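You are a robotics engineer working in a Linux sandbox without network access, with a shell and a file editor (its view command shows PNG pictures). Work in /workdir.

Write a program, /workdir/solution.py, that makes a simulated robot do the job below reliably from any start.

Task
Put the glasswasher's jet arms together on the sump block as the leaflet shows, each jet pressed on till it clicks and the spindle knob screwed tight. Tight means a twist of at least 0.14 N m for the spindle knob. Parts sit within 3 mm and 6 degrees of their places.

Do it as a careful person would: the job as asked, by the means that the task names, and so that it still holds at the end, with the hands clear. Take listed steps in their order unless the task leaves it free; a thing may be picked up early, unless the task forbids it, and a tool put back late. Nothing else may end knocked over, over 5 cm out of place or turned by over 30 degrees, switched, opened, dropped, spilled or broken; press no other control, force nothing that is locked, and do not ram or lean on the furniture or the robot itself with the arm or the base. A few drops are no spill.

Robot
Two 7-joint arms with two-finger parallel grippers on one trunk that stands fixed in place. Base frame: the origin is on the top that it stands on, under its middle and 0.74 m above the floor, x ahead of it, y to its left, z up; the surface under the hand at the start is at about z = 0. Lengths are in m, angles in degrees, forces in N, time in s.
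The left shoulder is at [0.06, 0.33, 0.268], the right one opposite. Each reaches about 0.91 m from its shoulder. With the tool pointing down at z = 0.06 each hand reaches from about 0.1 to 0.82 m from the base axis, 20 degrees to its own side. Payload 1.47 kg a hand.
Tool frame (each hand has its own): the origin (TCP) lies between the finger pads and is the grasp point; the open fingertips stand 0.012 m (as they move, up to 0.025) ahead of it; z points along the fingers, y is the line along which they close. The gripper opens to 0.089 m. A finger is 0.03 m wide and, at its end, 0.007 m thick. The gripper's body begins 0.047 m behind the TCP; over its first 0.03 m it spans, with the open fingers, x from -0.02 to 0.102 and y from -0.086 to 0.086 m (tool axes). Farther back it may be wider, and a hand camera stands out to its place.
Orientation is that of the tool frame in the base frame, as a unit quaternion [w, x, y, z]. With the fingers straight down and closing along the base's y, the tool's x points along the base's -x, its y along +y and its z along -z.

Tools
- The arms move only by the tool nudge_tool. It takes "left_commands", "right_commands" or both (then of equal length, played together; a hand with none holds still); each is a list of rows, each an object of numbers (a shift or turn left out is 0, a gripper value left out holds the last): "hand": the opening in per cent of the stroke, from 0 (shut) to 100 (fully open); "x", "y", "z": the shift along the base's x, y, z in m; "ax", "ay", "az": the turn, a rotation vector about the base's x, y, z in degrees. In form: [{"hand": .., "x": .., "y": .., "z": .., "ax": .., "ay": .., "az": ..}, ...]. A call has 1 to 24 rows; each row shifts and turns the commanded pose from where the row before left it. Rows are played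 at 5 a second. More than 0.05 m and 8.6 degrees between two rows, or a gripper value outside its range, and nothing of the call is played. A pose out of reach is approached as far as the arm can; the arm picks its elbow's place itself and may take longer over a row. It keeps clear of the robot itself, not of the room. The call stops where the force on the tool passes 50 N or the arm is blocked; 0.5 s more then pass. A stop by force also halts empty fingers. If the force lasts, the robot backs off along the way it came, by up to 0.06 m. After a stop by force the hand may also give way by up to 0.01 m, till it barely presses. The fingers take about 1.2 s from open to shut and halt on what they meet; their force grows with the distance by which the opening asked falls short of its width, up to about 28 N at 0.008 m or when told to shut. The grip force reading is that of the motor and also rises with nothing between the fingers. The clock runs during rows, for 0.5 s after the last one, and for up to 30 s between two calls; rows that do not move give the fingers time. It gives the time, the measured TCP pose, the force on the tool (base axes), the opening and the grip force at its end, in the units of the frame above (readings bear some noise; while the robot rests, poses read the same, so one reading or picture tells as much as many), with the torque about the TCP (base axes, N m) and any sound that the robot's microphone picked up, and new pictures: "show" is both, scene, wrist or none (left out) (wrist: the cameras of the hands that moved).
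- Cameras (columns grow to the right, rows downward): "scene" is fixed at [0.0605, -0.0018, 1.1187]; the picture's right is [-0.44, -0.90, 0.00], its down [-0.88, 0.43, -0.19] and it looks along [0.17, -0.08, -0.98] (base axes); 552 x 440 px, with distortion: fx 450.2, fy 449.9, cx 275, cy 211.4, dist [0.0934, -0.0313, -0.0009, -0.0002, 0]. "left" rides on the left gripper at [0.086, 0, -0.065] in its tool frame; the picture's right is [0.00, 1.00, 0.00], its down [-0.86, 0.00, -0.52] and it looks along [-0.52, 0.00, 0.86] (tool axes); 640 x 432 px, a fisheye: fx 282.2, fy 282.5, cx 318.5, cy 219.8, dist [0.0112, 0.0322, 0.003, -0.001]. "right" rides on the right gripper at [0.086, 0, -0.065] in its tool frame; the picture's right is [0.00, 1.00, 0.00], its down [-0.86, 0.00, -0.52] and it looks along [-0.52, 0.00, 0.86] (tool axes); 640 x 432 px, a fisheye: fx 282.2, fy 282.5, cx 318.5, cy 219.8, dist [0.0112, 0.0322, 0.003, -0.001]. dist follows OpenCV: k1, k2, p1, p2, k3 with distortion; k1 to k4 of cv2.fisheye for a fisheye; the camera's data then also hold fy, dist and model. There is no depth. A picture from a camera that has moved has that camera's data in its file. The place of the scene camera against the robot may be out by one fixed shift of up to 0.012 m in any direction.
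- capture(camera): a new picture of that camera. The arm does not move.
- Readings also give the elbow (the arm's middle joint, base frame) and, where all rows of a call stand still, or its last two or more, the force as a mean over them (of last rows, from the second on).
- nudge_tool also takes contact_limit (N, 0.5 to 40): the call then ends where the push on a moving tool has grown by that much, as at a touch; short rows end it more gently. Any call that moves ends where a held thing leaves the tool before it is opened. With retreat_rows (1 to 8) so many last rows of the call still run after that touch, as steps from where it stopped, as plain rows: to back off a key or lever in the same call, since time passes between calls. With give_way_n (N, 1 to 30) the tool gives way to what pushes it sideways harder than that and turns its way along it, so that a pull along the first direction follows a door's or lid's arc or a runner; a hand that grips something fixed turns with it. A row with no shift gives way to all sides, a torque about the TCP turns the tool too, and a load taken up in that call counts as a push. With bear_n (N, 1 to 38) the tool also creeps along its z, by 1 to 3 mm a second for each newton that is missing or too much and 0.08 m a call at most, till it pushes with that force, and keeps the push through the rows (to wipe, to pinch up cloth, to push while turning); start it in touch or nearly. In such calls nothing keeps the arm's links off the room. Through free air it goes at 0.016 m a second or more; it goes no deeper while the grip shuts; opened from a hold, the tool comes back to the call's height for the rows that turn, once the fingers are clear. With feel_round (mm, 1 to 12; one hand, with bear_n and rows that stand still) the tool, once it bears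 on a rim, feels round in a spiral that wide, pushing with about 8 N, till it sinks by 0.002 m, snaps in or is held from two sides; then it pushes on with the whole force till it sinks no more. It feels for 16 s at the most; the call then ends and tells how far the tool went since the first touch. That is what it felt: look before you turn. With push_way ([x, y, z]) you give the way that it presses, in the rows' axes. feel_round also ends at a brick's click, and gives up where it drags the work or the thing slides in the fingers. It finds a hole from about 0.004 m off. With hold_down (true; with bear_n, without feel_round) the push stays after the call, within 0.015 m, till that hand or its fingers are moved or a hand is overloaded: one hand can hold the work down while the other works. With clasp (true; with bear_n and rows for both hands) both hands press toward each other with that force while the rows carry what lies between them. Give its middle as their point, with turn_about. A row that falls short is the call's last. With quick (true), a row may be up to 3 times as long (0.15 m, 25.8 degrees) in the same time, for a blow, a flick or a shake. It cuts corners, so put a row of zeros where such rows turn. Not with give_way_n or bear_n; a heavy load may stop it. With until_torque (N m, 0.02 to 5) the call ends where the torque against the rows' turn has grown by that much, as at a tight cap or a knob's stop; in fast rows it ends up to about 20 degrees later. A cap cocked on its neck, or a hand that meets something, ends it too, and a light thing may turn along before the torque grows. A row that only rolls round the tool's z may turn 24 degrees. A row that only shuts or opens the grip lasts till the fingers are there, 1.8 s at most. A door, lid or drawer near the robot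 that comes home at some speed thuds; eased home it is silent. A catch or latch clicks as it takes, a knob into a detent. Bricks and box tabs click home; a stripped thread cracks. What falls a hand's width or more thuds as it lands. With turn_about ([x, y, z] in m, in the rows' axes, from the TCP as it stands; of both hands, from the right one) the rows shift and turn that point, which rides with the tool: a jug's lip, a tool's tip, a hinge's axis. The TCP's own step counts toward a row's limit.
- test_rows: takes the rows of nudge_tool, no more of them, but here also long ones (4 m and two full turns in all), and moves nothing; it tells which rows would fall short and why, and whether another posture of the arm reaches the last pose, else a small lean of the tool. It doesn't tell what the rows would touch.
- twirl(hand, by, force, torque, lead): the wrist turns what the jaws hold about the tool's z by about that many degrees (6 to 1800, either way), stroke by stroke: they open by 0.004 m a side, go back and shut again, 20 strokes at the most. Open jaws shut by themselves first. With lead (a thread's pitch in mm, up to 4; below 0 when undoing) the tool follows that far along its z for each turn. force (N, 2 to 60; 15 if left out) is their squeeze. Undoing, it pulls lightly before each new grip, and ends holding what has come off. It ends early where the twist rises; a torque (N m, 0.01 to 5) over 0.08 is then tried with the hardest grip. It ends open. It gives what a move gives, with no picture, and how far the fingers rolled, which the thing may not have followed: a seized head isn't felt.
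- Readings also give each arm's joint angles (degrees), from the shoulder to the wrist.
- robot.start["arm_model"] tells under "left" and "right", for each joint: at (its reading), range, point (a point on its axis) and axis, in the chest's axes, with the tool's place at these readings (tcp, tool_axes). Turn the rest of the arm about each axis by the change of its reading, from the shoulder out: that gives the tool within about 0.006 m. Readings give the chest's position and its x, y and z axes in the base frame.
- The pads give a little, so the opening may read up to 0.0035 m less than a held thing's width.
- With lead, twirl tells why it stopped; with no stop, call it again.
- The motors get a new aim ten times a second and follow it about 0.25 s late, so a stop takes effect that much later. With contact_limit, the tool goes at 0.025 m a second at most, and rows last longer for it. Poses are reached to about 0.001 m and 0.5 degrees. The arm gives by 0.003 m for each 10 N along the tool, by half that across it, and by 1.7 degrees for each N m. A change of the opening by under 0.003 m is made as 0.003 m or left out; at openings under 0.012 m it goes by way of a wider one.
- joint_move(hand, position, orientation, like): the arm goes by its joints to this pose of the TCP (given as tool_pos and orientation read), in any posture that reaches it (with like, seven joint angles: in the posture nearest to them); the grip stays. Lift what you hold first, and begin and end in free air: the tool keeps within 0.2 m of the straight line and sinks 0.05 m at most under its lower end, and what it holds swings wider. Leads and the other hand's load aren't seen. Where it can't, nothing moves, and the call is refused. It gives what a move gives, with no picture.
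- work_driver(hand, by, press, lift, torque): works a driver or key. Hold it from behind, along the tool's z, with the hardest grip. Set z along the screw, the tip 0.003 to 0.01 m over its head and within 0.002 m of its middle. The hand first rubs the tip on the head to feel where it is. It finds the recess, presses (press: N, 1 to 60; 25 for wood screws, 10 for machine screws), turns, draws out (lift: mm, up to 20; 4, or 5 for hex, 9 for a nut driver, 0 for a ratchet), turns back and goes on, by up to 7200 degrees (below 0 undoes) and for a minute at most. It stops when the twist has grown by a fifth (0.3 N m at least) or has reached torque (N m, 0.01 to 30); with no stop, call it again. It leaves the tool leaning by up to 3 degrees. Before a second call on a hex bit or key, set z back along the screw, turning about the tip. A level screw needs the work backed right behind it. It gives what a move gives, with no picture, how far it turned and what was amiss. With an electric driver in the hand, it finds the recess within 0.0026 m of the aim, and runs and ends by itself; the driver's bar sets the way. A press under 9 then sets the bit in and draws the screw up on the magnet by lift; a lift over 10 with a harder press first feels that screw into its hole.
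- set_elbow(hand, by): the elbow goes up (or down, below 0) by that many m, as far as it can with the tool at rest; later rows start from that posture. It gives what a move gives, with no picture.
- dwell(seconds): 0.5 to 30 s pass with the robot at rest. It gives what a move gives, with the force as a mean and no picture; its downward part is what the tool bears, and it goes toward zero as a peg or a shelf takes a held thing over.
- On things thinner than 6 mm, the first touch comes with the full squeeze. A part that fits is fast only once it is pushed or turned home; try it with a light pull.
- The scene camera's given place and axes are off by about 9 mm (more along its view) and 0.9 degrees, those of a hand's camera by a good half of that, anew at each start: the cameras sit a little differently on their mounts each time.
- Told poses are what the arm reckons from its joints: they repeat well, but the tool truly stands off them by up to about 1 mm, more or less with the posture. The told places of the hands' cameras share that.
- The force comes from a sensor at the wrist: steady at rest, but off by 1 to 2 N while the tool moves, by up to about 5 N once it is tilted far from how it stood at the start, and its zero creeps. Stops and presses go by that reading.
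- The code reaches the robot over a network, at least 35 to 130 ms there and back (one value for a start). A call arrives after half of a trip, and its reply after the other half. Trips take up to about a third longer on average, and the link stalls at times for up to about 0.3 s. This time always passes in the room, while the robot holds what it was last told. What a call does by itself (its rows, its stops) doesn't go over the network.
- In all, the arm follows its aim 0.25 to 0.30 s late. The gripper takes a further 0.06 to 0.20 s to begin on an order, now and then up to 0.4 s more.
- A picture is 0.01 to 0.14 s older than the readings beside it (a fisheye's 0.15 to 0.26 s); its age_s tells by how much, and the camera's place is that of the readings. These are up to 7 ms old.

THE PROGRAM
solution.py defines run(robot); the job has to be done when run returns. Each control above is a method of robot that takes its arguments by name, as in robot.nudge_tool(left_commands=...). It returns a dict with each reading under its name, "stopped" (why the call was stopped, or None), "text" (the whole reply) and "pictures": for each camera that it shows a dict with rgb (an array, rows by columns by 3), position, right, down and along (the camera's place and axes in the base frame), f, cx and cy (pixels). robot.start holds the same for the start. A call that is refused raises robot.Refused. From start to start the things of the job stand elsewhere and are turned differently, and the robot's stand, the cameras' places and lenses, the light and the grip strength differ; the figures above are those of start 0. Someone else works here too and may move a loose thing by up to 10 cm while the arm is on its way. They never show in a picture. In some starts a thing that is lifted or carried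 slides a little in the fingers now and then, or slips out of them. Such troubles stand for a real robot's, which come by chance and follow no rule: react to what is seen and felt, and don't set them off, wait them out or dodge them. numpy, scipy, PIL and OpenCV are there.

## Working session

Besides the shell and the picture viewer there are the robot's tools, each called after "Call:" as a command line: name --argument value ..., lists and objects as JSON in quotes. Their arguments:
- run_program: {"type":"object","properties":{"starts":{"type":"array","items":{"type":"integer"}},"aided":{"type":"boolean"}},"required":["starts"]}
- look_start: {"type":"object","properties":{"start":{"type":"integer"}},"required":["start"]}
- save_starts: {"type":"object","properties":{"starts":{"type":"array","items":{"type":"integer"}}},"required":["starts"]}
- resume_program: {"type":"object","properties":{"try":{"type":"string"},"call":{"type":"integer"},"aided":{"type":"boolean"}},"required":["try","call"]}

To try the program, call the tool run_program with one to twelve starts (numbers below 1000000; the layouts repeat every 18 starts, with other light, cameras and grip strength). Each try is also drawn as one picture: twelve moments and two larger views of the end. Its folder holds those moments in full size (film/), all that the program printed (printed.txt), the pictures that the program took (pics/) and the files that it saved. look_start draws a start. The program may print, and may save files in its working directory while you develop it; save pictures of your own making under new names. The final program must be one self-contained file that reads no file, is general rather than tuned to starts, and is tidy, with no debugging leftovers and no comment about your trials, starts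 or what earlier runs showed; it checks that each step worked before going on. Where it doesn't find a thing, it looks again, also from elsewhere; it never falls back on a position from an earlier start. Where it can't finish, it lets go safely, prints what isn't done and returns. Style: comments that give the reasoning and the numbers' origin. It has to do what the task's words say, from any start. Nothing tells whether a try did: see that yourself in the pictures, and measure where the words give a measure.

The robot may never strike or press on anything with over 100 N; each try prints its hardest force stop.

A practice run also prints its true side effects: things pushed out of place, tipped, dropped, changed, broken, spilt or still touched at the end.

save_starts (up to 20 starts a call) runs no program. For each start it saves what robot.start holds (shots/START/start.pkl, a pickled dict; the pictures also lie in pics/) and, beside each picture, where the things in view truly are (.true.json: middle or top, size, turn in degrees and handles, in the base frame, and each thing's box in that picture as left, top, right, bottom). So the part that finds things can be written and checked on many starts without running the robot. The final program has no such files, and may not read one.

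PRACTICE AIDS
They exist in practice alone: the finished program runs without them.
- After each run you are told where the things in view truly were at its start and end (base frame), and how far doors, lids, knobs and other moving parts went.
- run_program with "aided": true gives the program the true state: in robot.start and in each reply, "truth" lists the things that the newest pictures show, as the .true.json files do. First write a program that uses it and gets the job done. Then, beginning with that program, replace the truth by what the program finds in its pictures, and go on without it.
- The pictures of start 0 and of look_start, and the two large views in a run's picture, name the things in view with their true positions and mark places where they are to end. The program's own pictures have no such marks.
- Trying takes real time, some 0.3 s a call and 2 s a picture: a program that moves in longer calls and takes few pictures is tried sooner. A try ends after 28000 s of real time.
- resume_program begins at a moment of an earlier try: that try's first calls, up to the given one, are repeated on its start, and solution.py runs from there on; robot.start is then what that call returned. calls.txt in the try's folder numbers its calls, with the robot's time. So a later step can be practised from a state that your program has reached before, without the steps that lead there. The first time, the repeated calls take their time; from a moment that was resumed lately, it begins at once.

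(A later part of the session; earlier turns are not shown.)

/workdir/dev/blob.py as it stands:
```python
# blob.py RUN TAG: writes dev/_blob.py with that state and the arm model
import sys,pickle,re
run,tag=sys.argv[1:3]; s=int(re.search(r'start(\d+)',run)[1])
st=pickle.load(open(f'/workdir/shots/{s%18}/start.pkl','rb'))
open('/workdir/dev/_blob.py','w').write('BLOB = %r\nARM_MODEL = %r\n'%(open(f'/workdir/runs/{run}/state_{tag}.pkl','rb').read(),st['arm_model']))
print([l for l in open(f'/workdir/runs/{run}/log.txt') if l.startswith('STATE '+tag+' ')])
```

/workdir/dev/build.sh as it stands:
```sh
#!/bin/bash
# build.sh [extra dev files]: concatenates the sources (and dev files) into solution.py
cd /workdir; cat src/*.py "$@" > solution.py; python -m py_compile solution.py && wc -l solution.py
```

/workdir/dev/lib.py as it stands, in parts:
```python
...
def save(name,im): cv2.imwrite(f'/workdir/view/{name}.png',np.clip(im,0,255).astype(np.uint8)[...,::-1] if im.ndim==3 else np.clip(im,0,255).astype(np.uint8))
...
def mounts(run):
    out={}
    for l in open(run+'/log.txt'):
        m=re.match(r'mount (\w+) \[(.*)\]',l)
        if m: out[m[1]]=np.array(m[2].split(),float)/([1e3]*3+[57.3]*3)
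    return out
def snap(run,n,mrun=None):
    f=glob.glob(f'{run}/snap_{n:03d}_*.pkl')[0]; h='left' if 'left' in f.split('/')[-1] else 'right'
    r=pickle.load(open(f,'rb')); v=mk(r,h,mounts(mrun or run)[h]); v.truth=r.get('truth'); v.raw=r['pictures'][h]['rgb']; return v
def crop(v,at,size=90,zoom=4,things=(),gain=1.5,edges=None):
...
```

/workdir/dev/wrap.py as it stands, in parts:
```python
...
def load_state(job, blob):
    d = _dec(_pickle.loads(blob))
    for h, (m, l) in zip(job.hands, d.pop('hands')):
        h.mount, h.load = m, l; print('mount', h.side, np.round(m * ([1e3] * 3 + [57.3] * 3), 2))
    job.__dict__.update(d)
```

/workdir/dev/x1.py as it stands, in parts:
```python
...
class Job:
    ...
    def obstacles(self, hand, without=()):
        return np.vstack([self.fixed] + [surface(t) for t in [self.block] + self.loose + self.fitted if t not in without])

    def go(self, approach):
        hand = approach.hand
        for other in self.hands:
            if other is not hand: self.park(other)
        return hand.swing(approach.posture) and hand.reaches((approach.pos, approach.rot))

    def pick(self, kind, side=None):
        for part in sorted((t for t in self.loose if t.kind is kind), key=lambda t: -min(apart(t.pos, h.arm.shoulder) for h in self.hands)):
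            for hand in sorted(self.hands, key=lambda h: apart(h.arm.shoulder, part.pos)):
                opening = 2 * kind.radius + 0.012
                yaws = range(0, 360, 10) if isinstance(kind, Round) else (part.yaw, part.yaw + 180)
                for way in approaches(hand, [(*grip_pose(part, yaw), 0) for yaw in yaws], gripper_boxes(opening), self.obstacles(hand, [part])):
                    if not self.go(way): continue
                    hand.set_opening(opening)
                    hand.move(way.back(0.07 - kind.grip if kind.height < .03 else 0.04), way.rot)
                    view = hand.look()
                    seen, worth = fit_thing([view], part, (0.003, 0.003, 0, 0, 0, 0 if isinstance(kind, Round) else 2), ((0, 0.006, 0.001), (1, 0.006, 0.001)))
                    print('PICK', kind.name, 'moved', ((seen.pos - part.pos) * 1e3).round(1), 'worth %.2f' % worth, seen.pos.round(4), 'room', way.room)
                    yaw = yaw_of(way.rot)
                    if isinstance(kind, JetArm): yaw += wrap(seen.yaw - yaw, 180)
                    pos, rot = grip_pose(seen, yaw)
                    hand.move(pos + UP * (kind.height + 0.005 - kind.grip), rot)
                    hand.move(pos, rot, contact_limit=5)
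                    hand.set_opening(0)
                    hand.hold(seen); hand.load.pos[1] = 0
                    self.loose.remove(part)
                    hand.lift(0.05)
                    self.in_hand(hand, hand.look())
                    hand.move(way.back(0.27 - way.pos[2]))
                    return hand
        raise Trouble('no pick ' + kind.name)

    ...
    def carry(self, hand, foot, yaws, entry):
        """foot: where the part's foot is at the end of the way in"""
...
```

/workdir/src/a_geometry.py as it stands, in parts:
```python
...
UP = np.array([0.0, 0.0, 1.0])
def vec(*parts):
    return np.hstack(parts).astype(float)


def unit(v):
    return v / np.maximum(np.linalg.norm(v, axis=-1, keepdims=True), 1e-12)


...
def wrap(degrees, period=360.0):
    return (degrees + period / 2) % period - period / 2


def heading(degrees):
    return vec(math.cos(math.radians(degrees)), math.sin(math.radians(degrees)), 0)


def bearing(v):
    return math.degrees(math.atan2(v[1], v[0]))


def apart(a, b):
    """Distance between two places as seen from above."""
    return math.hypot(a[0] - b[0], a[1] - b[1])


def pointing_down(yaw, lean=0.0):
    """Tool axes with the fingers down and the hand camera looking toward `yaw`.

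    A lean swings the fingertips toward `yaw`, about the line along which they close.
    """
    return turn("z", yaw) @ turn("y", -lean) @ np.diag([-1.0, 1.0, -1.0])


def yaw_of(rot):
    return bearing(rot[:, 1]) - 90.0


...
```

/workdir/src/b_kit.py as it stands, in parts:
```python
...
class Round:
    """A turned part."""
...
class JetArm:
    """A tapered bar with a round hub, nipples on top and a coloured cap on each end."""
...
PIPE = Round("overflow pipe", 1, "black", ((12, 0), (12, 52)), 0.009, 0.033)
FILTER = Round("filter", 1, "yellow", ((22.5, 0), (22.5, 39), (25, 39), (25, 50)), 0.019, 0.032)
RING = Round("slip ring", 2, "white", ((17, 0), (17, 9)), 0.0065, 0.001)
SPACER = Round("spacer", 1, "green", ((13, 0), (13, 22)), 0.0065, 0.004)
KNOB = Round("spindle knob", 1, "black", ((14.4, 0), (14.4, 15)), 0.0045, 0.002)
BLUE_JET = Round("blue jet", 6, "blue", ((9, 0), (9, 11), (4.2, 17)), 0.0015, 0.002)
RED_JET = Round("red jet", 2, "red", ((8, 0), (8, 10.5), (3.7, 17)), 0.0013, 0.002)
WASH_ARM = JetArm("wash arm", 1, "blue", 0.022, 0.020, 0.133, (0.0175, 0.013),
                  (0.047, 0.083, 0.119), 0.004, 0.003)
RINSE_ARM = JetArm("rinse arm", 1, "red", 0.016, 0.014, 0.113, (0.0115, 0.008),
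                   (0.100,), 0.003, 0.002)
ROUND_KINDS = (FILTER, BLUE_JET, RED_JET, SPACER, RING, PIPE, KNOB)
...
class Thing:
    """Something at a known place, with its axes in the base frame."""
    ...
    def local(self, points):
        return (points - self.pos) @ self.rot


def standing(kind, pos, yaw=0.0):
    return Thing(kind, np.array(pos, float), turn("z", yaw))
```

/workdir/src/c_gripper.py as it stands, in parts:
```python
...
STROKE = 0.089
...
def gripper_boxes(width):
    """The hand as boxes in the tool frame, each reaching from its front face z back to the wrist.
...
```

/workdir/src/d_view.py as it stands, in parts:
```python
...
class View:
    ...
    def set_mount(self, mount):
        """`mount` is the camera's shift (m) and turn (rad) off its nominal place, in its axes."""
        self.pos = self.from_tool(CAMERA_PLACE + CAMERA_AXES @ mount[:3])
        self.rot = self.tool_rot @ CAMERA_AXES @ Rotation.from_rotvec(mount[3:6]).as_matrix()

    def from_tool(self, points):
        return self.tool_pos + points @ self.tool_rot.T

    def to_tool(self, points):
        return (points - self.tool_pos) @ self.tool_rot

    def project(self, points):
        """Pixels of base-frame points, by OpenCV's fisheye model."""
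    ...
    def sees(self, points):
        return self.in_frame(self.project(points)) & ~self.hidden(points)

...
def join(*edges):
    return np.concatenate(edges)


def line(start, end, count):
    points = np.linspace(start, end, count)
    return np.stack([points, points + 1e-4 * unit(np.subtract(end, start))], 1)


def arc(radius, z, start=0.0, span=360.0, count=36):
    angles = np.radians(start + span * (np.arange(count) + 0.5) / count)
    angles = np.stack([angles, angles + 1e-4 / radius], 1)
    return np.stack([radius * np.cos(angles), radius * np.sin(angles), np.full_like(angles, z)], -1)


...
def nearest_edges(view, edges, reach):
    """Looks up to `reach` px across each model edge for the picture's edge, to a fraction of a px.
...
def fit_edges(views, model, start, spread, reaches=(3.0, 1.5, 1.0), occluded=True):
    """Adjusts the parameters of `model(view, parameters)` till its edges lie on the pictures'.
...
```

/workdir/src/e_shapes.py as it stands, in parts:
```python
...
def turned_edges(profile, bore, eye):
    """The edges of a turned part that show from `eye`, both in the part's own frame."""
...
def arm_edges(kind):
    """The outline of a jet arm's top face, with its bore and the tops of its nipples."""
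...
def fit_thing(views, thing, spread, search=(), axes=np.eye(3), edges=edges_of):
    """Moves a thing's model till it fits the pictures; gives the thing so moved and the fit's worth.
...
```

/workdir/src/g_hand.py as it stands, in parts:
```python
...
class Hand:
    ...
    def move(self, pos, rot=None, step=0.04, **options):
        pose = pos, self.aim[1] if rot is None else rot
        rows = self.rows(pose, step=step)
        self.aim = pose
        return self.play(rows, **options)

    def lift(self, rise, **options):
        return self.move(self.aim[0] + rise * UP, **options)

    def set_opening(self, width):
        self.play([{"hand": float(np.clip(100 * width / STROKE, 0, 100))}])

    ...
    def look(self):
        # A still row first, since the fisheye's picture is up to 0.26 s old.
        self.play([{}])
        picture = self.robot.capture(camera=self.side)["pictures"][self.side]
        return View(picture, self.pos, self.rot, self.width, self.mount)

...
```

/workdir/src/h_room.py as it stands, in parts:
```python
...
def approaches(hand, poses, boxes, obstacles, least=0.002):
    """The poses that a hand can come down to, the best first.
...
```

View /workdir/view/a.png

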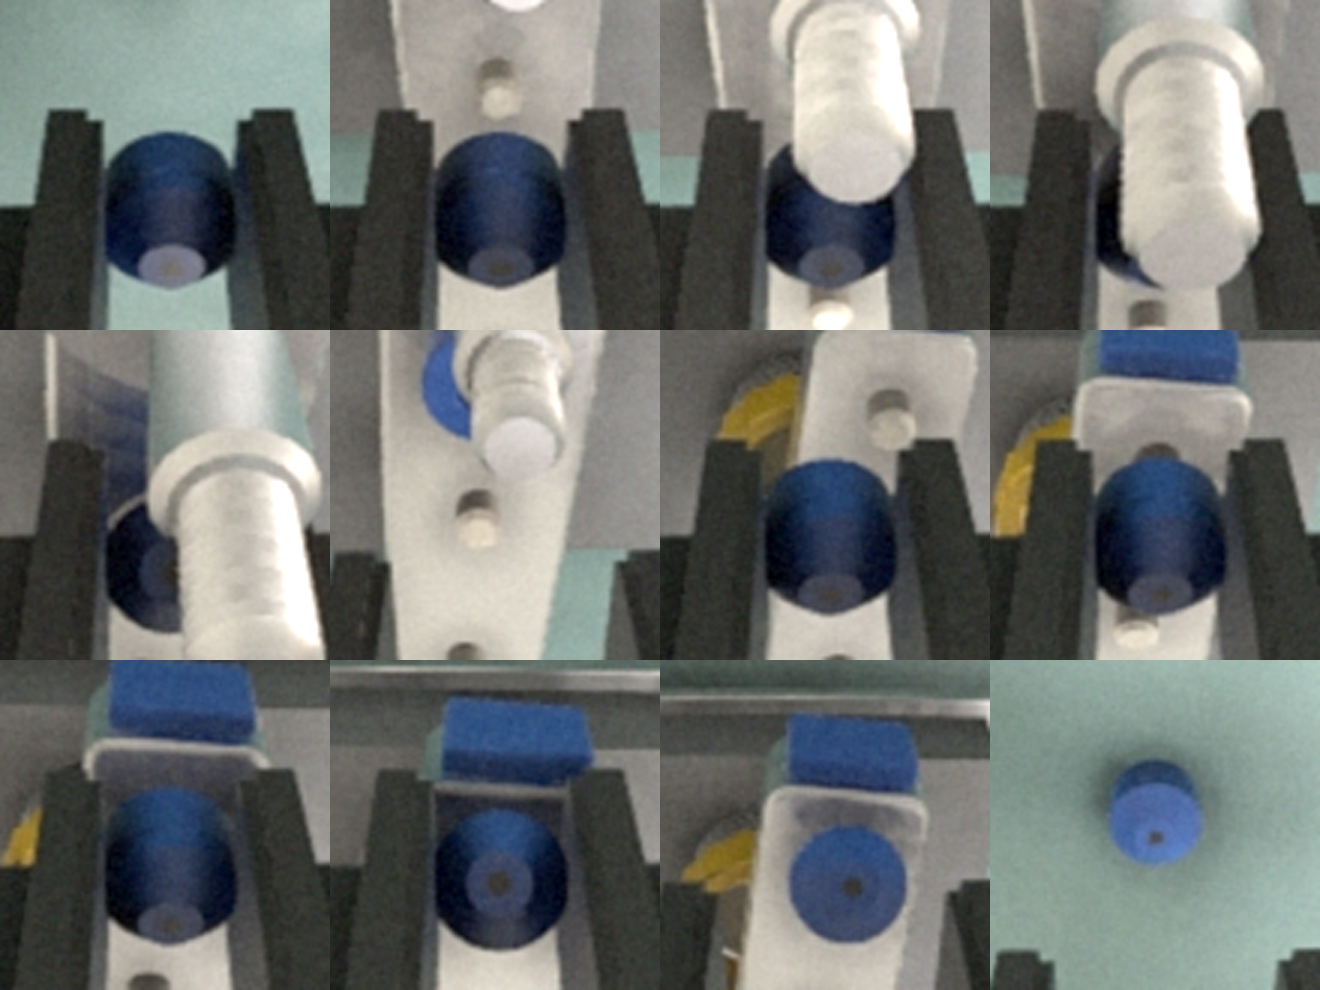

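```bash
cd /workdir; cat > dev/x3.py <<'E'
def run(robot):
    robot.start.setdefault('arm_model', ARM_MODEL)
    job = Job(robot); load_state(job, BLOB)
    L, Rr = job.hands
    def near(kind, xy): return min((t for t in job.loose if t.kind is kind), key=lambda t: apart(t.pos, xy))
    todo = [(L, near(BLUE_JET, (.38, .03))), (L, near(RING, (.46, .13))), (L, near(WASH_ARM, (0, 0))), (L, near(RINSE_ARM, (0, 0))),
            (Rr, near(RED_JET, (.42, -.1))), (Rr, near(SPACER, (0, 0))), (Rr, near(FILTER, (0, 0))), (Rr, near(PIPE, (0, 0))), (L, near(KNOB, (0, 0))), (Rr, job.block)]
    for hand, part in todo:
        hand.set_opening(STROKE); got = 0
        height = part.kind.height if part.kind != 'block' else 0.156
        spots = [0] if isinstance(part.kind, Round) else [-0.08, 0.08] if part.kind != 'block' else [0]
        for sx in spots:
            at = part.carry(vec(sx, 0, 0)); used = []
            for back, z in ((0.0, height + 0.04), (0.07, max(0.035, height - 0.04))):
                for k in range(3 if isinstance(part.kind, Round) or part.kind == 'block' else 2):
                    poses = [(at - back * heading(y) + z * UP, pointing_down(y), 0) for y in range(0, 360, 15) if all(abs(wrap(y - u)) > (70 if back == b else 25) for u, b in used)]
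                    for way in approaches(hand, poses, gripper_boxes(STROKE), job.obstacles(hand), 0.006):
                        if job.go(way):
                            hand.move(way.pos, way.rot); hand.look(); print('SHOT', getattr(part.kind, 'name', 'block'), robot.n, part.pos.round(4).tolist(), round(part.yaw, 1))
                            hand.lift(0.26 - way.pos[2]); used.append((yaw_of(way.rot), back)); break
E
python dev/blob.py 007_start0 survey; dev/build.sh dev/_blob.py dev/x1.py dev/x3.py dev/wrap.py
```

```text
['STATE survey after call 40\n']
1189 solution.py
```

Call:
resume_program --try "007_start0" --call 40

```text
start 0: the program ran to its end; ended at 521 s after 414 calls; force stops 0; side effects: none; picture: runs/009_start0/film.png
truly, at the start (base frame, m): filter middle [0.221, -0.498, 0.025], turned -133.0 degrees; overflow pipe middle [0.207, -0.087, 0.026], turned 68.0 degrees; slip ring middle [0.463, 0.136, 0.005], turned -168.0 degrees; slip ring middle [0.152, -0.084, 0.005], turned -115.0 degrees; wash arm middle [0.399, 0.279, 0.014], turned -90.0 degrees; spacer middle [0.434, -0.355, 0.011], turned 149.0 degrees; rinse arm middle [0.302, 0.332, 0.011], turned -96.0 degrees; blue jet middle [0.442, -0.17, 0.009], turned 25.0 degrees; blue jet middle [0.378, 0.032, 0.009], turned 113.0 degrees; blue jet middle [0.294, 0.139, 0.009], turned 133.0 degrees; blue jet middle [0.229, 0.207, 0.009], turned 94.0 degrees; blue jet middle [0.064, -0.085, 0.009], turned -17.0 degrees; blue jet middle [0.587, 0.217, 0.009], turned 114.0 degrees; red jet middle [0.419, -0.102, 0.009], turned 79.0 degrees; red jet middle [0.224, -0.387, 0.009], turned -75.0 degrees; spindle knob middle [0.154, -0.204, 0.008], turned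 27.0 degrees
truly, at the end (base frame, m): filter middle [0.221, -0.498, 0.025], turned -133.0 degrees; overflow pipe middle [0.207, -0.087, 0.026], turned 68.0 degrees; slip ring middle [0.463, 0.136, 0.005], turned -168.0 degrees; slip ring middle [0.152, -0.084, 0.005], turned -115.0 degrees; wash arm middle [0.399, 0.279, 0.014], turned -90.0 degrees; spacer middle [0.434, -0.355, 0.011], turned 149.0 degrees; rinse arm middle [0.302, 0.332, 0.011], turned -96.0 degrees; blue jet middle [0.442, -0.17, 0.009], turned 25.0 degrees; blue jet middle [0.378, 0.032, 0.009], turned 113.0 degrees; blue jet middle [0.294, 0.139, 0.009], turned 133.0 degrees; blue jet middle [0.229, 0.207, 0.009], turned 94.0 degrees; blue jet middle [0.064, -0.085, 0.009], turned -17.0 degrees; blue jet middle [0.587, 0.217, 0.009], turned 114.0 degrees; red jet middle [0.419, -0.102, 0.009], turned 79.0 degrees; red jet middle [0.224, -0.387, 0.009], turned -75.0 degrees; spindle knob middle [0.154, -0.204, 0.008], turned 27.0 degrees
```

```bash
cd /workdir; cat > dev/met.py <<'E'
exec(open('dev/lib.py').read())
R='runs/009_start0'
KINDS={k.name:k for k in ROUND_KINDS+(WASH_ARM,RINSE_ARM)}; KINDS['block']='block'
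SH={}
for l in open(R+'/log.txt'):
    m=re.match(r'SHOT (.*?) (\d+) (\[.*\]) (\S+)',l)
    if m: SH.setdefault(m[1],[standing(KINDS[m[1]],eval(m[3]),float(m[4])),[]])[1].append(snap(R,int(m[2])))
E
python - <<'E'
exec(open('dev/met.py').read())
rows=[]
for nm in ('blue jet','red jet','slip ring','spacer','spindle knob'):
    t,vs=SH[nm]; print(nm,len(vs))
    t,w=fit_thing(vs,t,(.003,.003,0,0,0,0),((0,.004,.001),(1,.004,.001)))
    sz=32 if 'jet' in nm else 48; z=4.5 if 'jet' in nm else 3
    ims=[cv2.resize(crop(v,t.pos+UP*t.kind.height/2,sz,6,[t] if i else []),(260,260),interpolation=cv2.INTER_AREA) for v,i in ((vs[0],0),(vs[0],1),(vs[-1],0),(vs[-1],1),(vs[-2],0))]
    rows.append(np.hstack(ims))
save('a',np.vstack(rows))
E
```

```text
blue jet 6
red jet 4
slip ring 6
spacer 5
spindle knob 2
```

View /workdir/view/a.png

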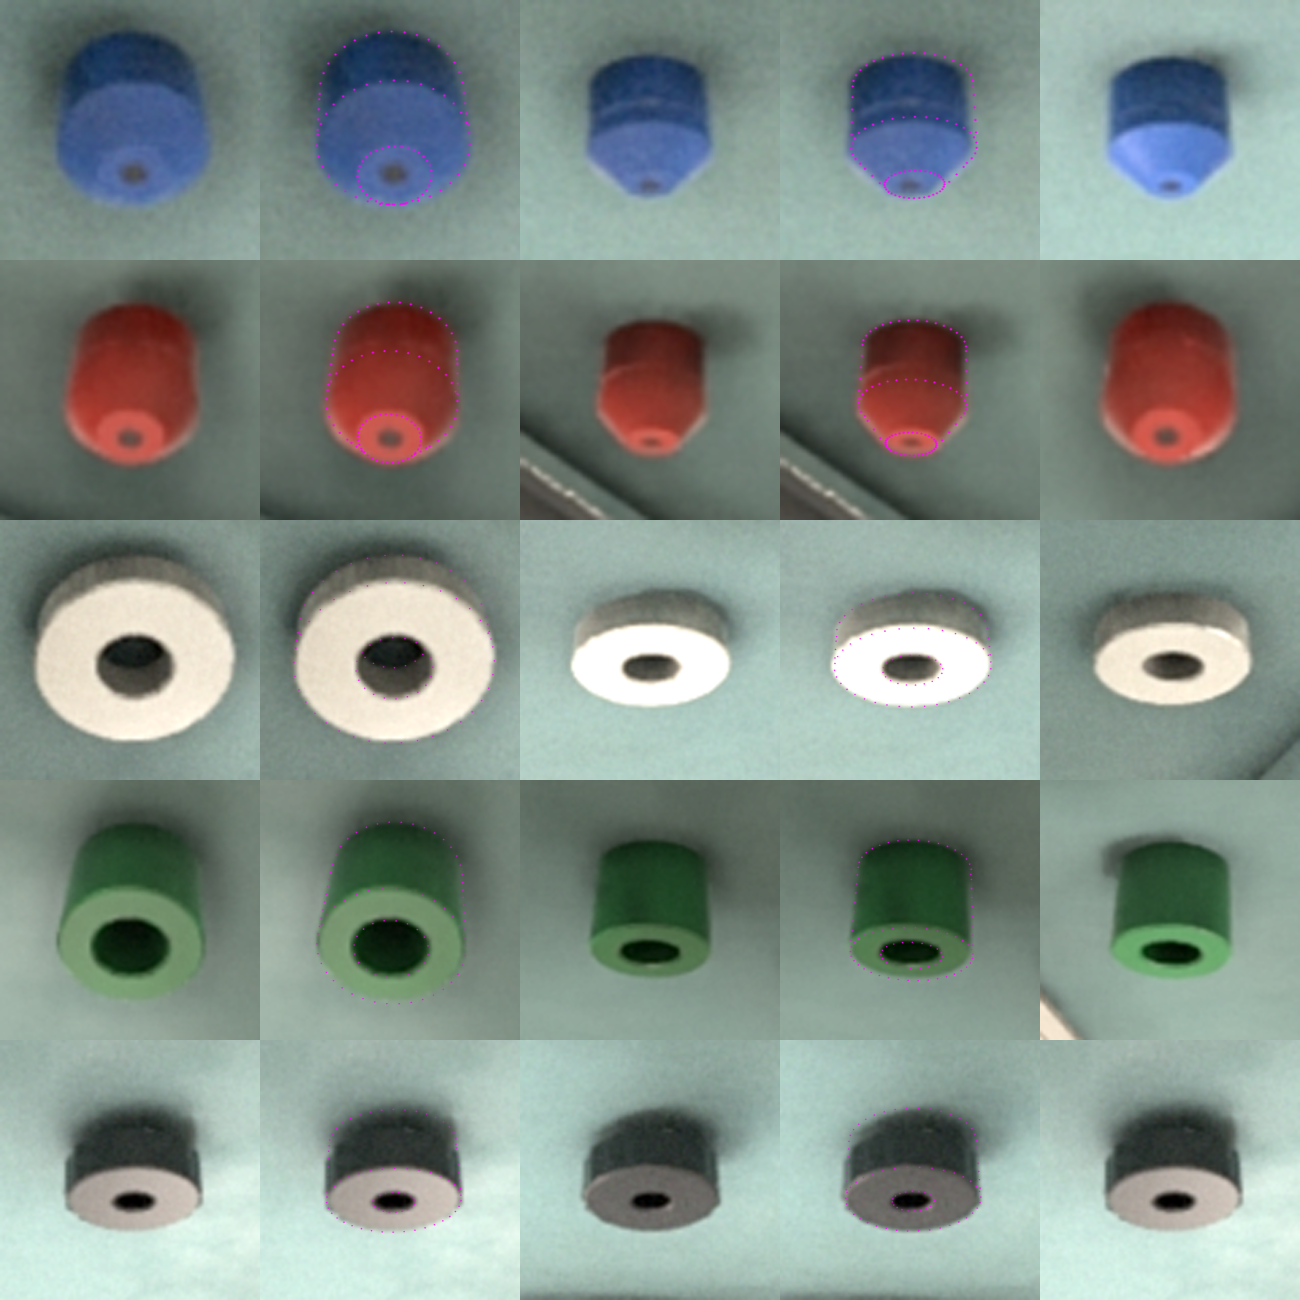

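```bash
cd /workdir; cat > dev/met2.py <<'E'
exec(open('dev/met.py').read())
def fit_dims(nm,build,p0,extra=()):
    t,vs=SH[nm]; vs=list(vs)
    t,w=fit_thing(vs,t,(.003,.003,0,0,0,0),((0,.004,.001),(1,.004,.001)))
    p=np.array(p0,float); n=len(p); offs=np.zeros(2*len(vs))
    for it in range(2):
        prof0,b0=build(p)
        # fixed point sets: keep visibility from the current guess, morph by parameters
        def edges_for(v,pp,i,o):
            prof,b=build(pp); radii,heights=np.array(prof,float).T/1000; r0,h0=np.array(prof0,float).T/1000
            eye=t.local(v.pos); E=[]; 
            base=turned_edges(prof0,b0/1000,eye).copy(); r=np.hypot(base[...,0],base[...,1]); z=base[...,2]
            newr=r.copy(); newz=z.copy(); done=np.zeros(len(base),bool)
            for k in range(len(r0)):
                m=(abs(r[:,0]-r0[k])<1e-7)&(abs(z[:,0]-h0[k])<1e-7); newr[m]=radii[k]; newz[m]=heights[k]; done|=m
            for k in (0,-1):
                m=(abs(r[:,0]-b0/1000)<1e-7)&(abs(z[:,0]-h0[k])<1e-7); newr[m]=b/1000; newz[m]=heights[k]; done|=m
            m=~done; hh=h0+np.arange(len(h0))*1e-9; newr[m]=np.interp(z[m],hh,radii); newz[m]=np.interp(z[m],hh,heights)
            base[...,:2]*=(newr/r)[...,None]; base[...,2]=newz
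            return t.carry(base)+vec(o[2*i:2*i+2],0)
        idx={v:i for i,v in enumerate(vs)}
        vals,w=fit_edges(vs,lambda v,q:edges_for(v,q[:n],idx[v],q[n:]),np.r_[p,offs],[2]*n+[.001]*len(offs),reaches=(2,1.5,1))
        p=vals[:n]; offs=vals[n:]
    print(nm,p.round(2),'worth %.2f'%w,(offs*1e3).round(1))
fit_dims('blue jet',lambda p:(((p[0],0),(p[0],p[1]),(p[2],p[3])),1.5),[9,12,4,18])
fit_dims('red jet',lambda p:(((p[0],0),(p[0],p[1]),(p[2],p[3])),1.5),[8,10,3.7,17])
fit_dims('slip ring',lambda p:(((p[0],0),(p[0],p[1])),p[2]),[17,9,6.5])
fit_dims('spacer',lambda p:(((p[0],0),(p[0],p[1])),p[2]),[13,22,6.5])
fit_dims('overflow pipe',lambda p:(((p[0],0),(p[0],p[1])),p[2]),[12,52,9])
fit_dims('spindle knob',lambda p:(((p[0],0),(p[3],p[1])),p[2]),[14,16,4.5,14.4])
fit_dims('filter',lambda p:(((p[0],0),(p[0],p[1]),(p[2],p[1]),(p[2],p[3])),p[4]),[22.5,39,25,50,19])
rows=[]
for nm,sz in (('overflow pipe',75),('filter',100)):
    t,vs=SH[nm]; t,w=fit_thing(vs,t,(.003,.003,0,0,0,0),((0,.004,.001),(1,.004,.001)))
    rows.append(np.hstack([cv2.resize(crop(v,t.pos+UP*t.kind.height/2,sz,4,[t] if i else []),(330,330),interpolation=cv2.INTER_AREA) for v,i in ((vs[0],0),(vs[0],1),(vs[-1],0),(vs[-1],1))]))
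t,vs=SH['block']; rows.append(np.hstack([cv2.resize(crop(v,t.pos+UP*0.11,110,3),(330,330),interpolation=cv2.INTER_AREA) for v in (vs[0],vs[1],vs[-2],vs[-1])]))
save('a',np.vstack(rows))
E
python dev/met2.py
```

```text
blue jet [ 8.92 11.38  4.02 16.52] worth 0.88 [ 0.1  0.1 -0.2 -0.5  0.1 -0.  -0.3  0.2 -0.6 -0.8  0.7 -0.5]
red jet [ 7.65 10.2   4.05 17.03] worth 0.81 [0.2 0.1 0.1 0.3 0.6 0.  0.3 0.5]
slip ring [16.99  8.16  6.52] worth 0.90 [-0.1  0.1 -0.1  0.1 -0.1 -0.  -0.6 -0.1  0.2  0.5 -0.5 -0.2]
spacer [12.93 21.16  6.39] worth 0.83 [ 0.  -0.  -0.1 -0.2 -0.2 -0.1  0.2  0.4 -0.3 -0.1]
overflow pipe [11.83 51.13  8.83] worth 0.74 [-0.6 -0.5 -0.2 -0.1  0.1 -0.5 -0.2 -0.9  1.1 -0.6 -0.   1. ]
spindle knob [14.63 14.38  4.15 14.7 ] worth 0.77 [-0.6 -0.  -0.9 -0.6]
filter [23.06 37.02 24.87 48.91 19.67] worth 0.72 [ 0.3  0.3  0.6  0.2  0.3  0.4 -0.3  2.  -1.6  0.3  2.2  1.2]
```

View /workdir/view/a.png

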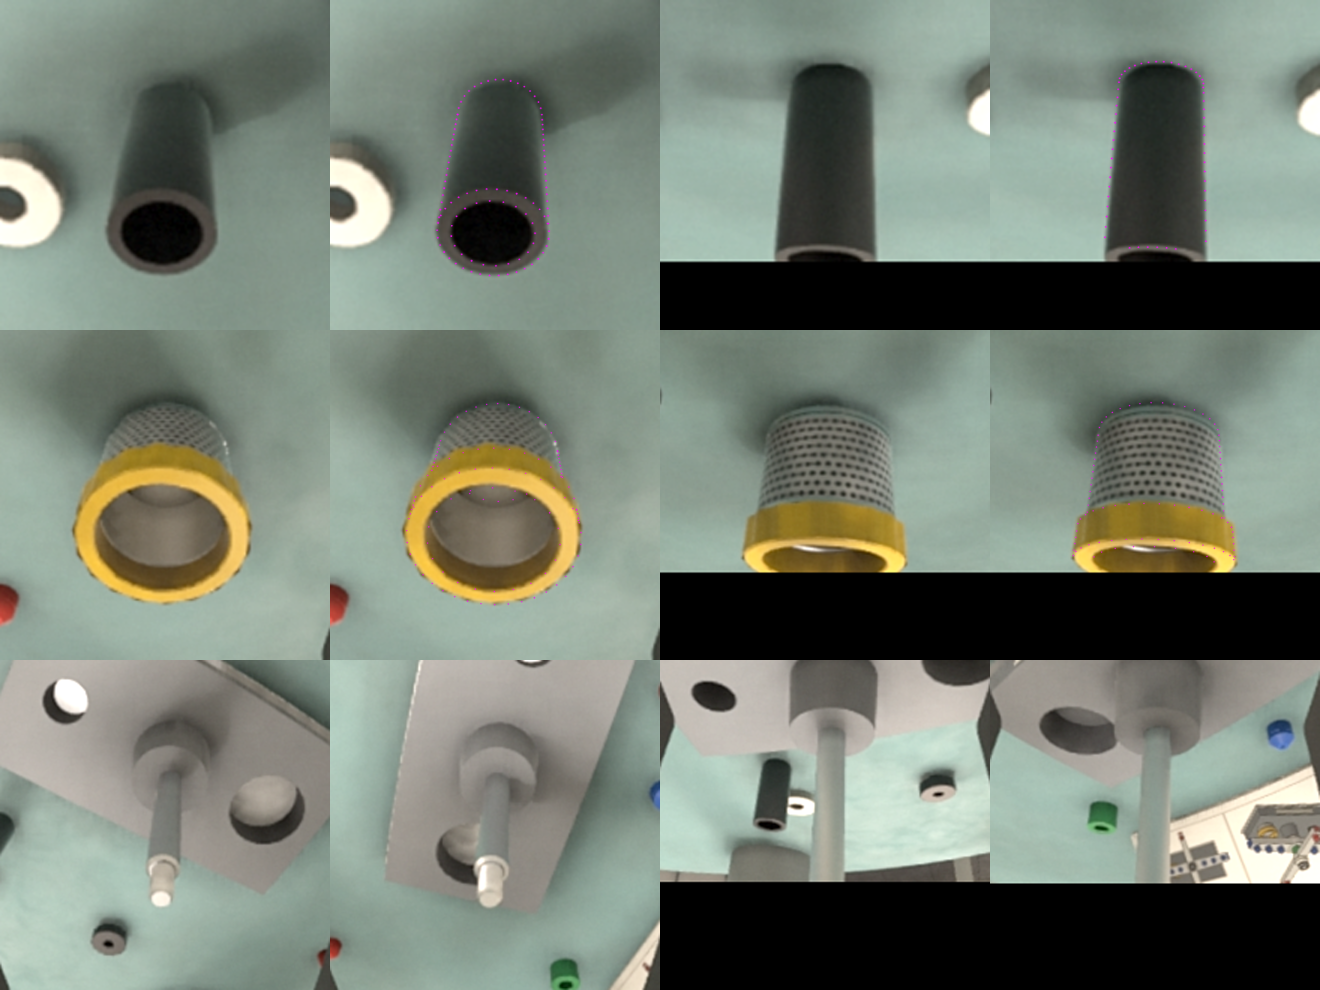

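```bash
cd /workdir; python - <<'E'
exec(open('dev/lib.py').read())
ims=[]
def show(R,n,prof,bore,x,z,sz=40,y=0):
    k=Round('t',1,'blue',prof,bore,0); v=snap(R,n)
    t=Thing(k,v.from_tool(vec(x,y,z)/1000),v.tool_rot@np.diag([1.,-1,-1]))
    t2,w=fit_thing([v],t,(.002,.0005,0,0,0,0),axes=v.tool_rot); print(n,(v.to_tool(t2.pos)*1e3).round(2),round(w,2))
    ims.append(cv2.resize(crop(v,t.pos+UP*k.height/2,sz,8,[t2],gain=2.5),(430,430),interpolation=cv2.INTER_AREA))
show('runs/008_start0',12,((9,0),(9,12),(4,17.5)),.0015,0,27.4)
show('runs/008_start0',65,((9,0),(9,12),(4,17.5)),.0015,0,27.5)
show('runs/008_start0',71,((9,0),(9,12),(4,17.5)),.0015,0,27.5)
show('runs/007_start0',111,((17,0),(17,9)),.0065,0,25.5,55)
show('runs/007_start0',52,((12,0),(12,52)),.009,0,57.6,75)
show('runs/007_start0',81,((22.5,0),(22.5,38),(25,38),(25,50)),.0195,1,55.2,100)
save('a',np.vstack([np.hstack(ims[:3]),np.hstack(ims[3:])]))
E
```

```text
12 [ 0.84 -0.07 27.4 ] 0.63
65 [ 1.31 -0.1  27.5 ] 0.59
71 [ 1.32 -0.13 27.5 ] 0.58
111 [ 0.21  0.05 25.5 ] 0.65
52 [4.00e-02 1.00e-01 5.76e+01] 0.48
81 [ 0.7  0.1 55.2] 0.56
```

View /workdir/view/a.png

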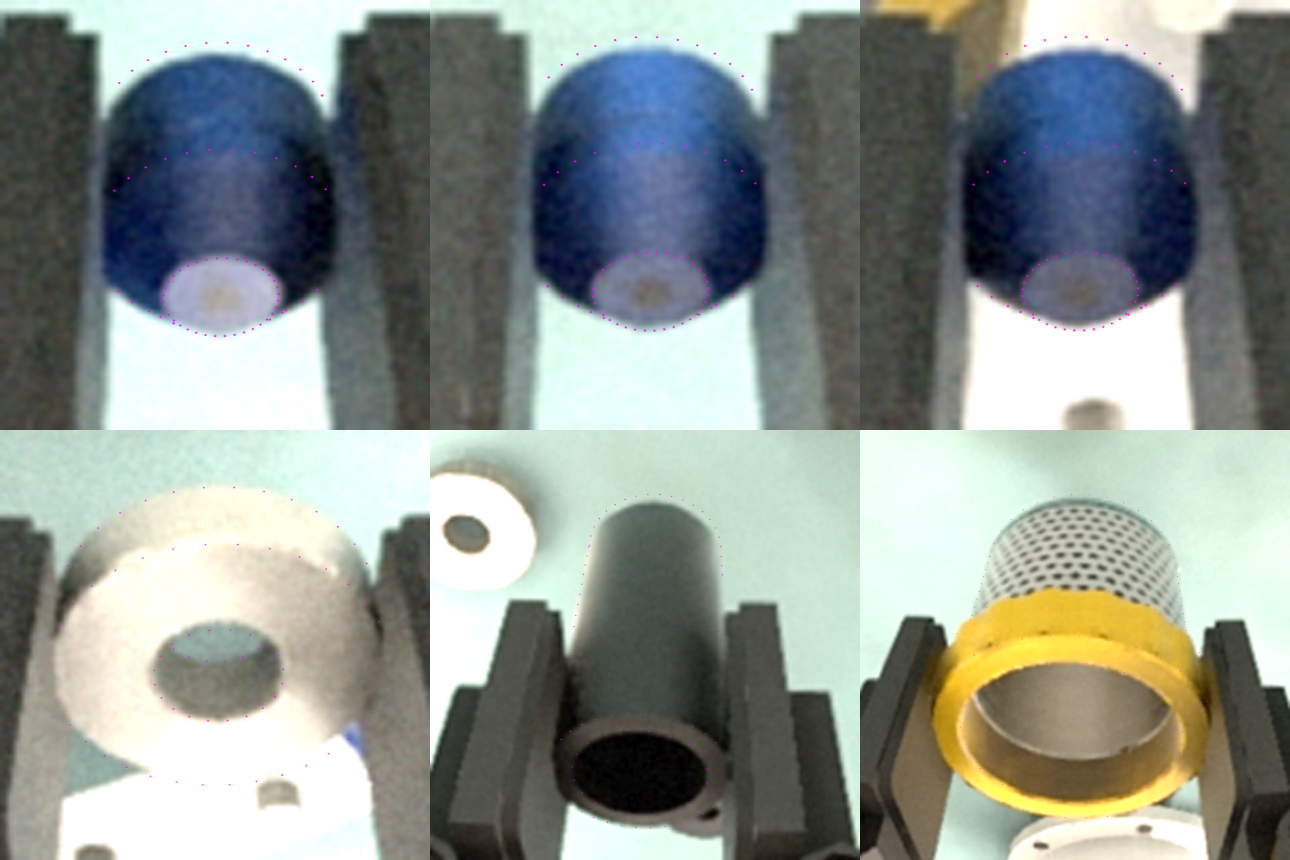

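```bash
cd /workdir; python - <<'E'
exec(open('dev/met.py').read())
rows=[]
for nm in ('wash arm','rinse arm'):
    t,vs=SH[nm]; print(len(vs)); t,w=fit_thing(vs,t,(.003,.003,0,0,0,1),((0,.003,.001),(1,.003,.001)))
    for k in (0,2,3):
        v=vs[k]; at=t.carry(vec(-0.06,0,t.kind.height))
        im=crop(v,at,160,2,[t],gain=1.0); rows.append(im)
save('a',np.vstack([np.hstack(rows[:2]),np.hstack(rows[3:5])]))
E
```

```text
8
8
```

View /workdir/view/a.png

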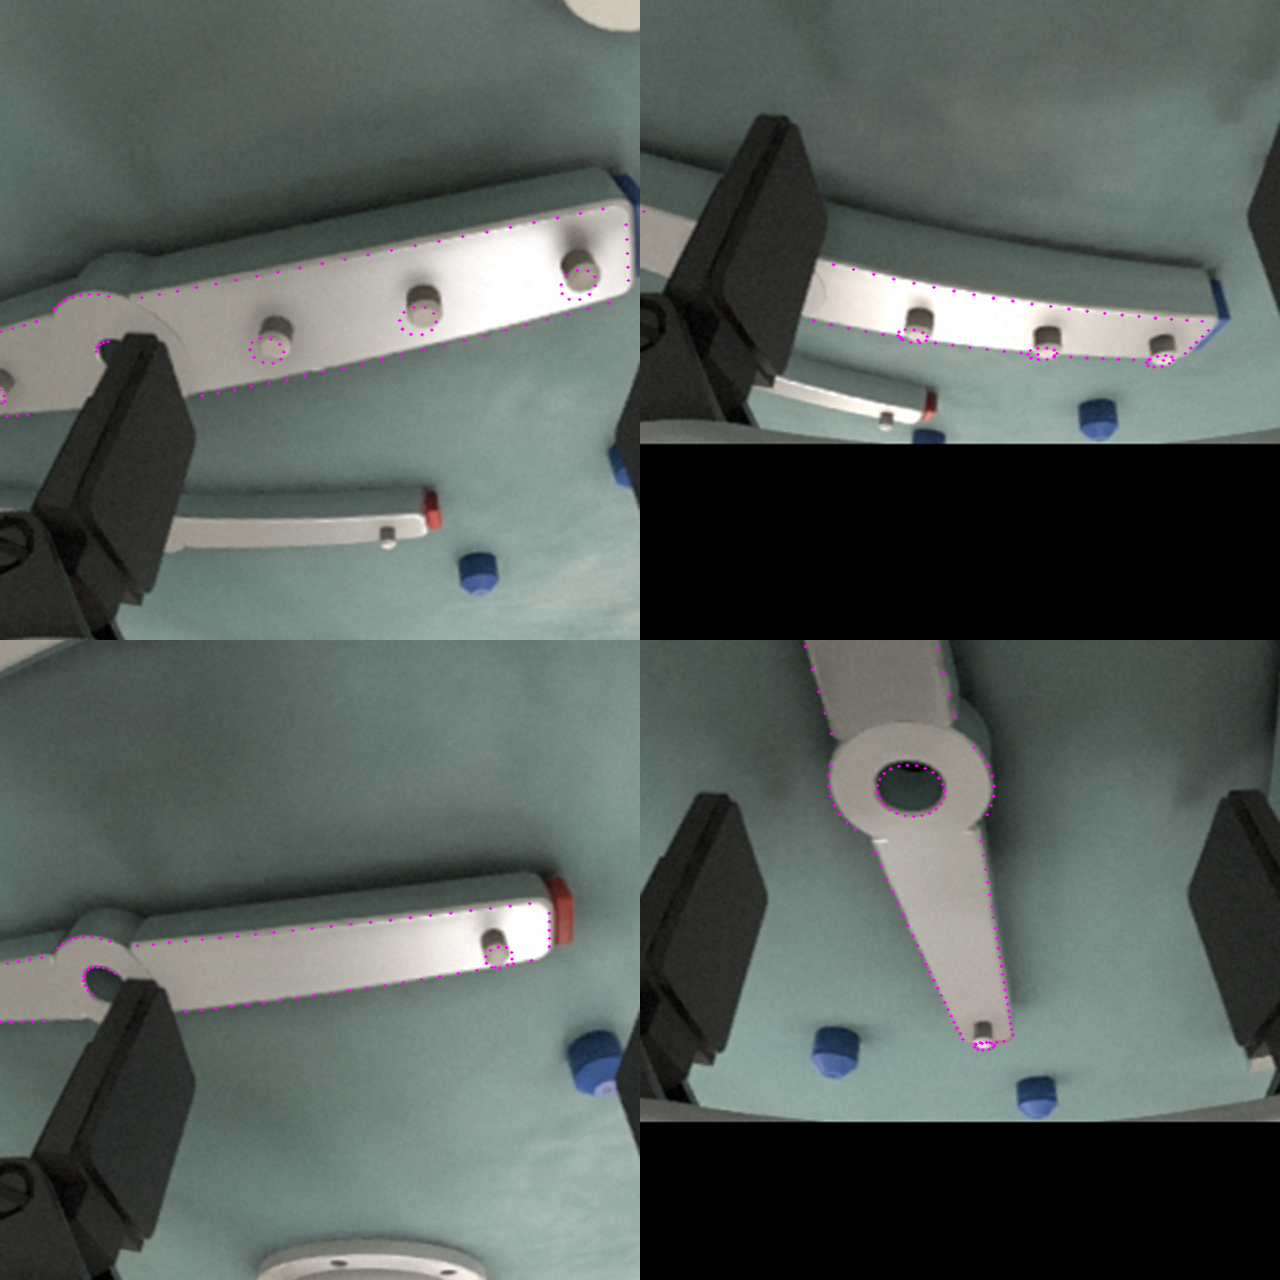

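```bash
cd /workdir; cat > dev/met3.py <<'E'
exec(open('dev/met.py').read())
from scipy.sparse import lil_matrix
def turned(prof,bore,eye,mask=False):
    radii,heights=np.array(prof,float).T/1000; bore=bore/1000
    E=[arc(r,z) for r,z in zip(radii,heights)]
    if bore>0: E+=[arc(bore,heights[-1],count=20)]
    for r0,z0,r1,z1 in zip(radii,heights,radii[1:],heights[1:]):
        if z1-z0>0.003:
            c=np.clip((r0+(r1-r0)*(eye[2]-z0)/(z1-z0))/max(apart(eye,(0,0)),1e-6),-1,1)
            for side in (-1,1):
                way=heading(bearing(eye)+side*math.degrees(math.acos(c))); E.append(line(r0*way+z0*UP,r1*way+z1*UP,7)[1:-1])
    E=join(*E)
    if not mask: return E
    way=E[:,:1]+np.linspace(0.0005,0.06,120)[:,None]*unit(eye-E[:,:1]); r,z=np.hypot(way[...,0],way[...,1]),way[...,2]
    return ~((z>heights[0])&(z<heights[-1])&(r>bore)&(r<np.interp(z,heights,radii)-5e-5)).any(1)
def armE(p,nips,eye,mask=False):
    R,H,reach,wi,wo,nr,nh,bore=np.array(p[:8])/1000; xs=np.array(p[8:])/1000
    k=JetArm('a',1,'',R,H,reach,(wi,wo),(),0,0,bore); E=[arm_edges(k)]; M=[np.ones(len(E[0]),bool)]
    for x in list(xs)+list(-xs):
        pr=((nr*1e3,H*1e3),(nr*1e3,(H+nh)*1e3))
        E.append(turned(pr,0,eye-vec(x,0,0))[::2]+vec(x,0,0))
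        if mask: M.append(turned(pr,0,eye-vec(x,0,0),True)[::2])
    return np.concatenate(M) if mask else join(*E)
def blockE(p,eye,mask=False):
    hx,hy,top,wx1,wr1,wx2,wr2,br0,br1,bt,sr,st,tr,tt=p
    c=[vec(a*hx,b*hy,top)/1000 for a,b in ((1,1),(-1,1),(-1,-1),(1,-1))]
    E=join(*[line(a,b,26)[1:-1] for a,b in zip(c,c[1:]+c[:1])],arc(wr1/1e3,top/1e3)+vec(wx1/1e3,0,0),arc(wr2/1e3,top/1e3)+vec(wx2/1e3,0,0))
    pr=((br0,top),(br1,bt),(sr,bt),(sr,st),(tr,st),(tr,tt))
    return np.r_[np.ones(len(E),bool),turned(pr,0,eye,True)] if mask else join(E,turned(pr,0,eye))
MOD={'blue jet':(lambda p,e,m=False:turned(((p[0],p[4]),(p[0],p[1]),(p[2],p[3])),p[5],e,m),[9,11.5,4,17,0.4,1.5]),
 'red jet':(lambda p,e,m=False:turned(((p[0],p[4]),(p[0],p[1]),(p[2],p[3])),p[5],e,m),[7.7,10.5,4,17.5,0.4,1.5]),
 'slip ring':(lambda p,e,m=False:turned(((p[0],p[3]),(p[0],p[1])),p[2],e,m),[17,8.6,6.5,.4]),
 'spacer':(lambda p,e,m=False:turned(((p[0],p[3]),(p[0],p[1])),p[2],e,m),[13,21.6,6.5,.4]),
 'overflow pipe':(lambda p,e,m=False:turned(((p[0],p[3]),(p[0],p[1])),p[2],e,m),[12,51.6,9,.4]),
 'filter':(lambda p,e,m=False:turned(((p[0],p[5]),(p[0],p[1]),(p[2],p[1]),(p[2],p[3])),p[4],e,m),[22.5,38,25,49.5,19.5,.4]),
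 'spindle knob':(lambda p,e,m=False:turned(((p[0],p[3]),(p[0],p[1])),p[2],e,m),[14.6,15,4.2,.4]),
 'wash arm':(lambda p,e,m=False:armE(p,3,e,m),[22,20,134,17.5,13,3.8,6,6.5,48,84,120]),
 'rinse arm':(lambda p,e,m=False:armE(p,1,e,m),[16,14,113,11.5,8,2.8,6,6.5,100]),
 'block':(blockE,[105,55,30,-68,12.75,68,23.25,21,20,66,6,140,4,156])}
def solve(names,side,free_mount=True):
    m0=mounts(R)[side]; P={}; 
    for nm in names:
        t,vs=SH[nm]; t,w=fit_thing(vs,t,(.003,.003,0,0,0,0 if isinstance(t.kind,Round) else 1),((0,.003,.001),(1,.003,.001)))
        P[nm]=np.r_[t.pos[:2]*1e3,t.yaw,MOD[nm][1]]
    x0=np.r_[np.zeros(6),np.concatenate([P[n] for n in names])]; sl={}; i=6
    for n in names: sl[n]=slice(i,i+len(P[n])); i+=len(P[n])
    x=x0.copy()
    def E(x,nm,v,mask=False):
        p=x[sl[nm]]; t=standing(0,vec(p[:2]/1e3,0),p[2]); v.set_mount(m0+x[:6]/([1e3]*3+[57.3]*3))
        e=MOD[nm][0](p[3:],t.local(v.pos),mask); return e if mask else t.carry(e)
    for reach in (3,2,1.5,1):
        M=[]
        for nm in names:
            for v in SH[nm][1]:
                e=E(x,nm,v); px,nr,f=nearest_edges(v,e,reach); k=f&v.sees(e[:,0])&E(x,nm,v,True); M.append((nm,v,k,px[k],nr[k]))
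        def res(x): return np.r_[np.concatenate([((v.project(E(x,nm,v)[k,0])-px)*nr).sum(1) for nm,v,k,px,nr in M]),(x-x0)*np.r_[[.3 if free_mount else 100]*3,[1 if free_mount else 100]*3,np.full(len(x)-6,.05)]]
        n=sum(k.sum() for _,_,k,_,_ in M); S=lil_matrix((n+len(x),len(x)),dtype=int); i=0
        for nm,v,k,_,_ in M: S[i:i+k.sum(),:6]=1; S[i:i+k.sum(),sl[nm]]=1; i+=k.sum()
        for j in range(len(x)): S[n+j,j]=1
        s=least_squares(res,x,loss='cauchy',f_scale=.3*reach,jac_sparsity=S,diff_step=None,max_nfev=10); x=s.x
    print(side,'mount change',x[:6].round(2),'median miss',np.median(abs(s.fun[:n])).round(3))
    for nm in names: print('  ',nm,x[sl[nm]][:3].round(2),x[sl[nm]][3:].round(2))
if __name__=='__main__':
    np.set_printoptions(suppress=True,linewidth=200)
    if sys.argv[1]=='l': solve(['blue jet','slip ring','wash arm','rinse arm','spindle knob'],'left')
    else: solve(['red jet','spacer','overflow pipe','filter','block'],'right')
E
(python dev/met3.py l > /tmp/l.txt 2>&1 &) ; python dev/met3.py r; sleep 45; cat /tmp/l.txt
```

```text
right mount change [-0.08  0.15  0.34 -0.07  0.07  0.05] median miss 0.284
   red jet [ 418.68 -102.91   -0.  ] [ 7.74 10.45  4.04 17.12  0.3   1.32]
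   spacer [ 433.47 -355.13   -0.  ] [12.85 21.42  6.41  0.32]
   overflow pipe [207.06 -87.59  -0.  ] [11.86 51.71  8.75  0.69]
   filter [ 220.69 -497.76   -0.  ] [22.38 38.   24.77 49.43 19.48  0.71]
   block [ 324.92 -167.94  -90.13] [105.04  54.79  31.11 -67.99  12.7   67.99  23.6   21.44  19.07  65.78   6.02 139.77   3.46 155.88]
left mount change [-0.15  0.3  -0.14  0.07  0.08 -0.12] median miss 0.319
   blue jet [378.9   32.58  -0.  ] [ 8.83 11.65  4.03 17.11  0.44  1.43]
   slip ring [463.13 136.18   0.  ] [16.94  8.53  6.5   0.34]
   wash arm [399.69 279.24  89.91] [ 21.89  19.77 134.03  17.52  13.13   3.91   6.11   6.57  48.02  84.1  120.14]
   rinse arm [302.64 332.08  84.37] [ 15.92  13.73 113.02  11.58   8.12   2.87   6.07   6.43 100.09]
   spindle knob [ 154.6  -204.04   -0.  ] [14.59 15.01  4.2   0.4 ]
```

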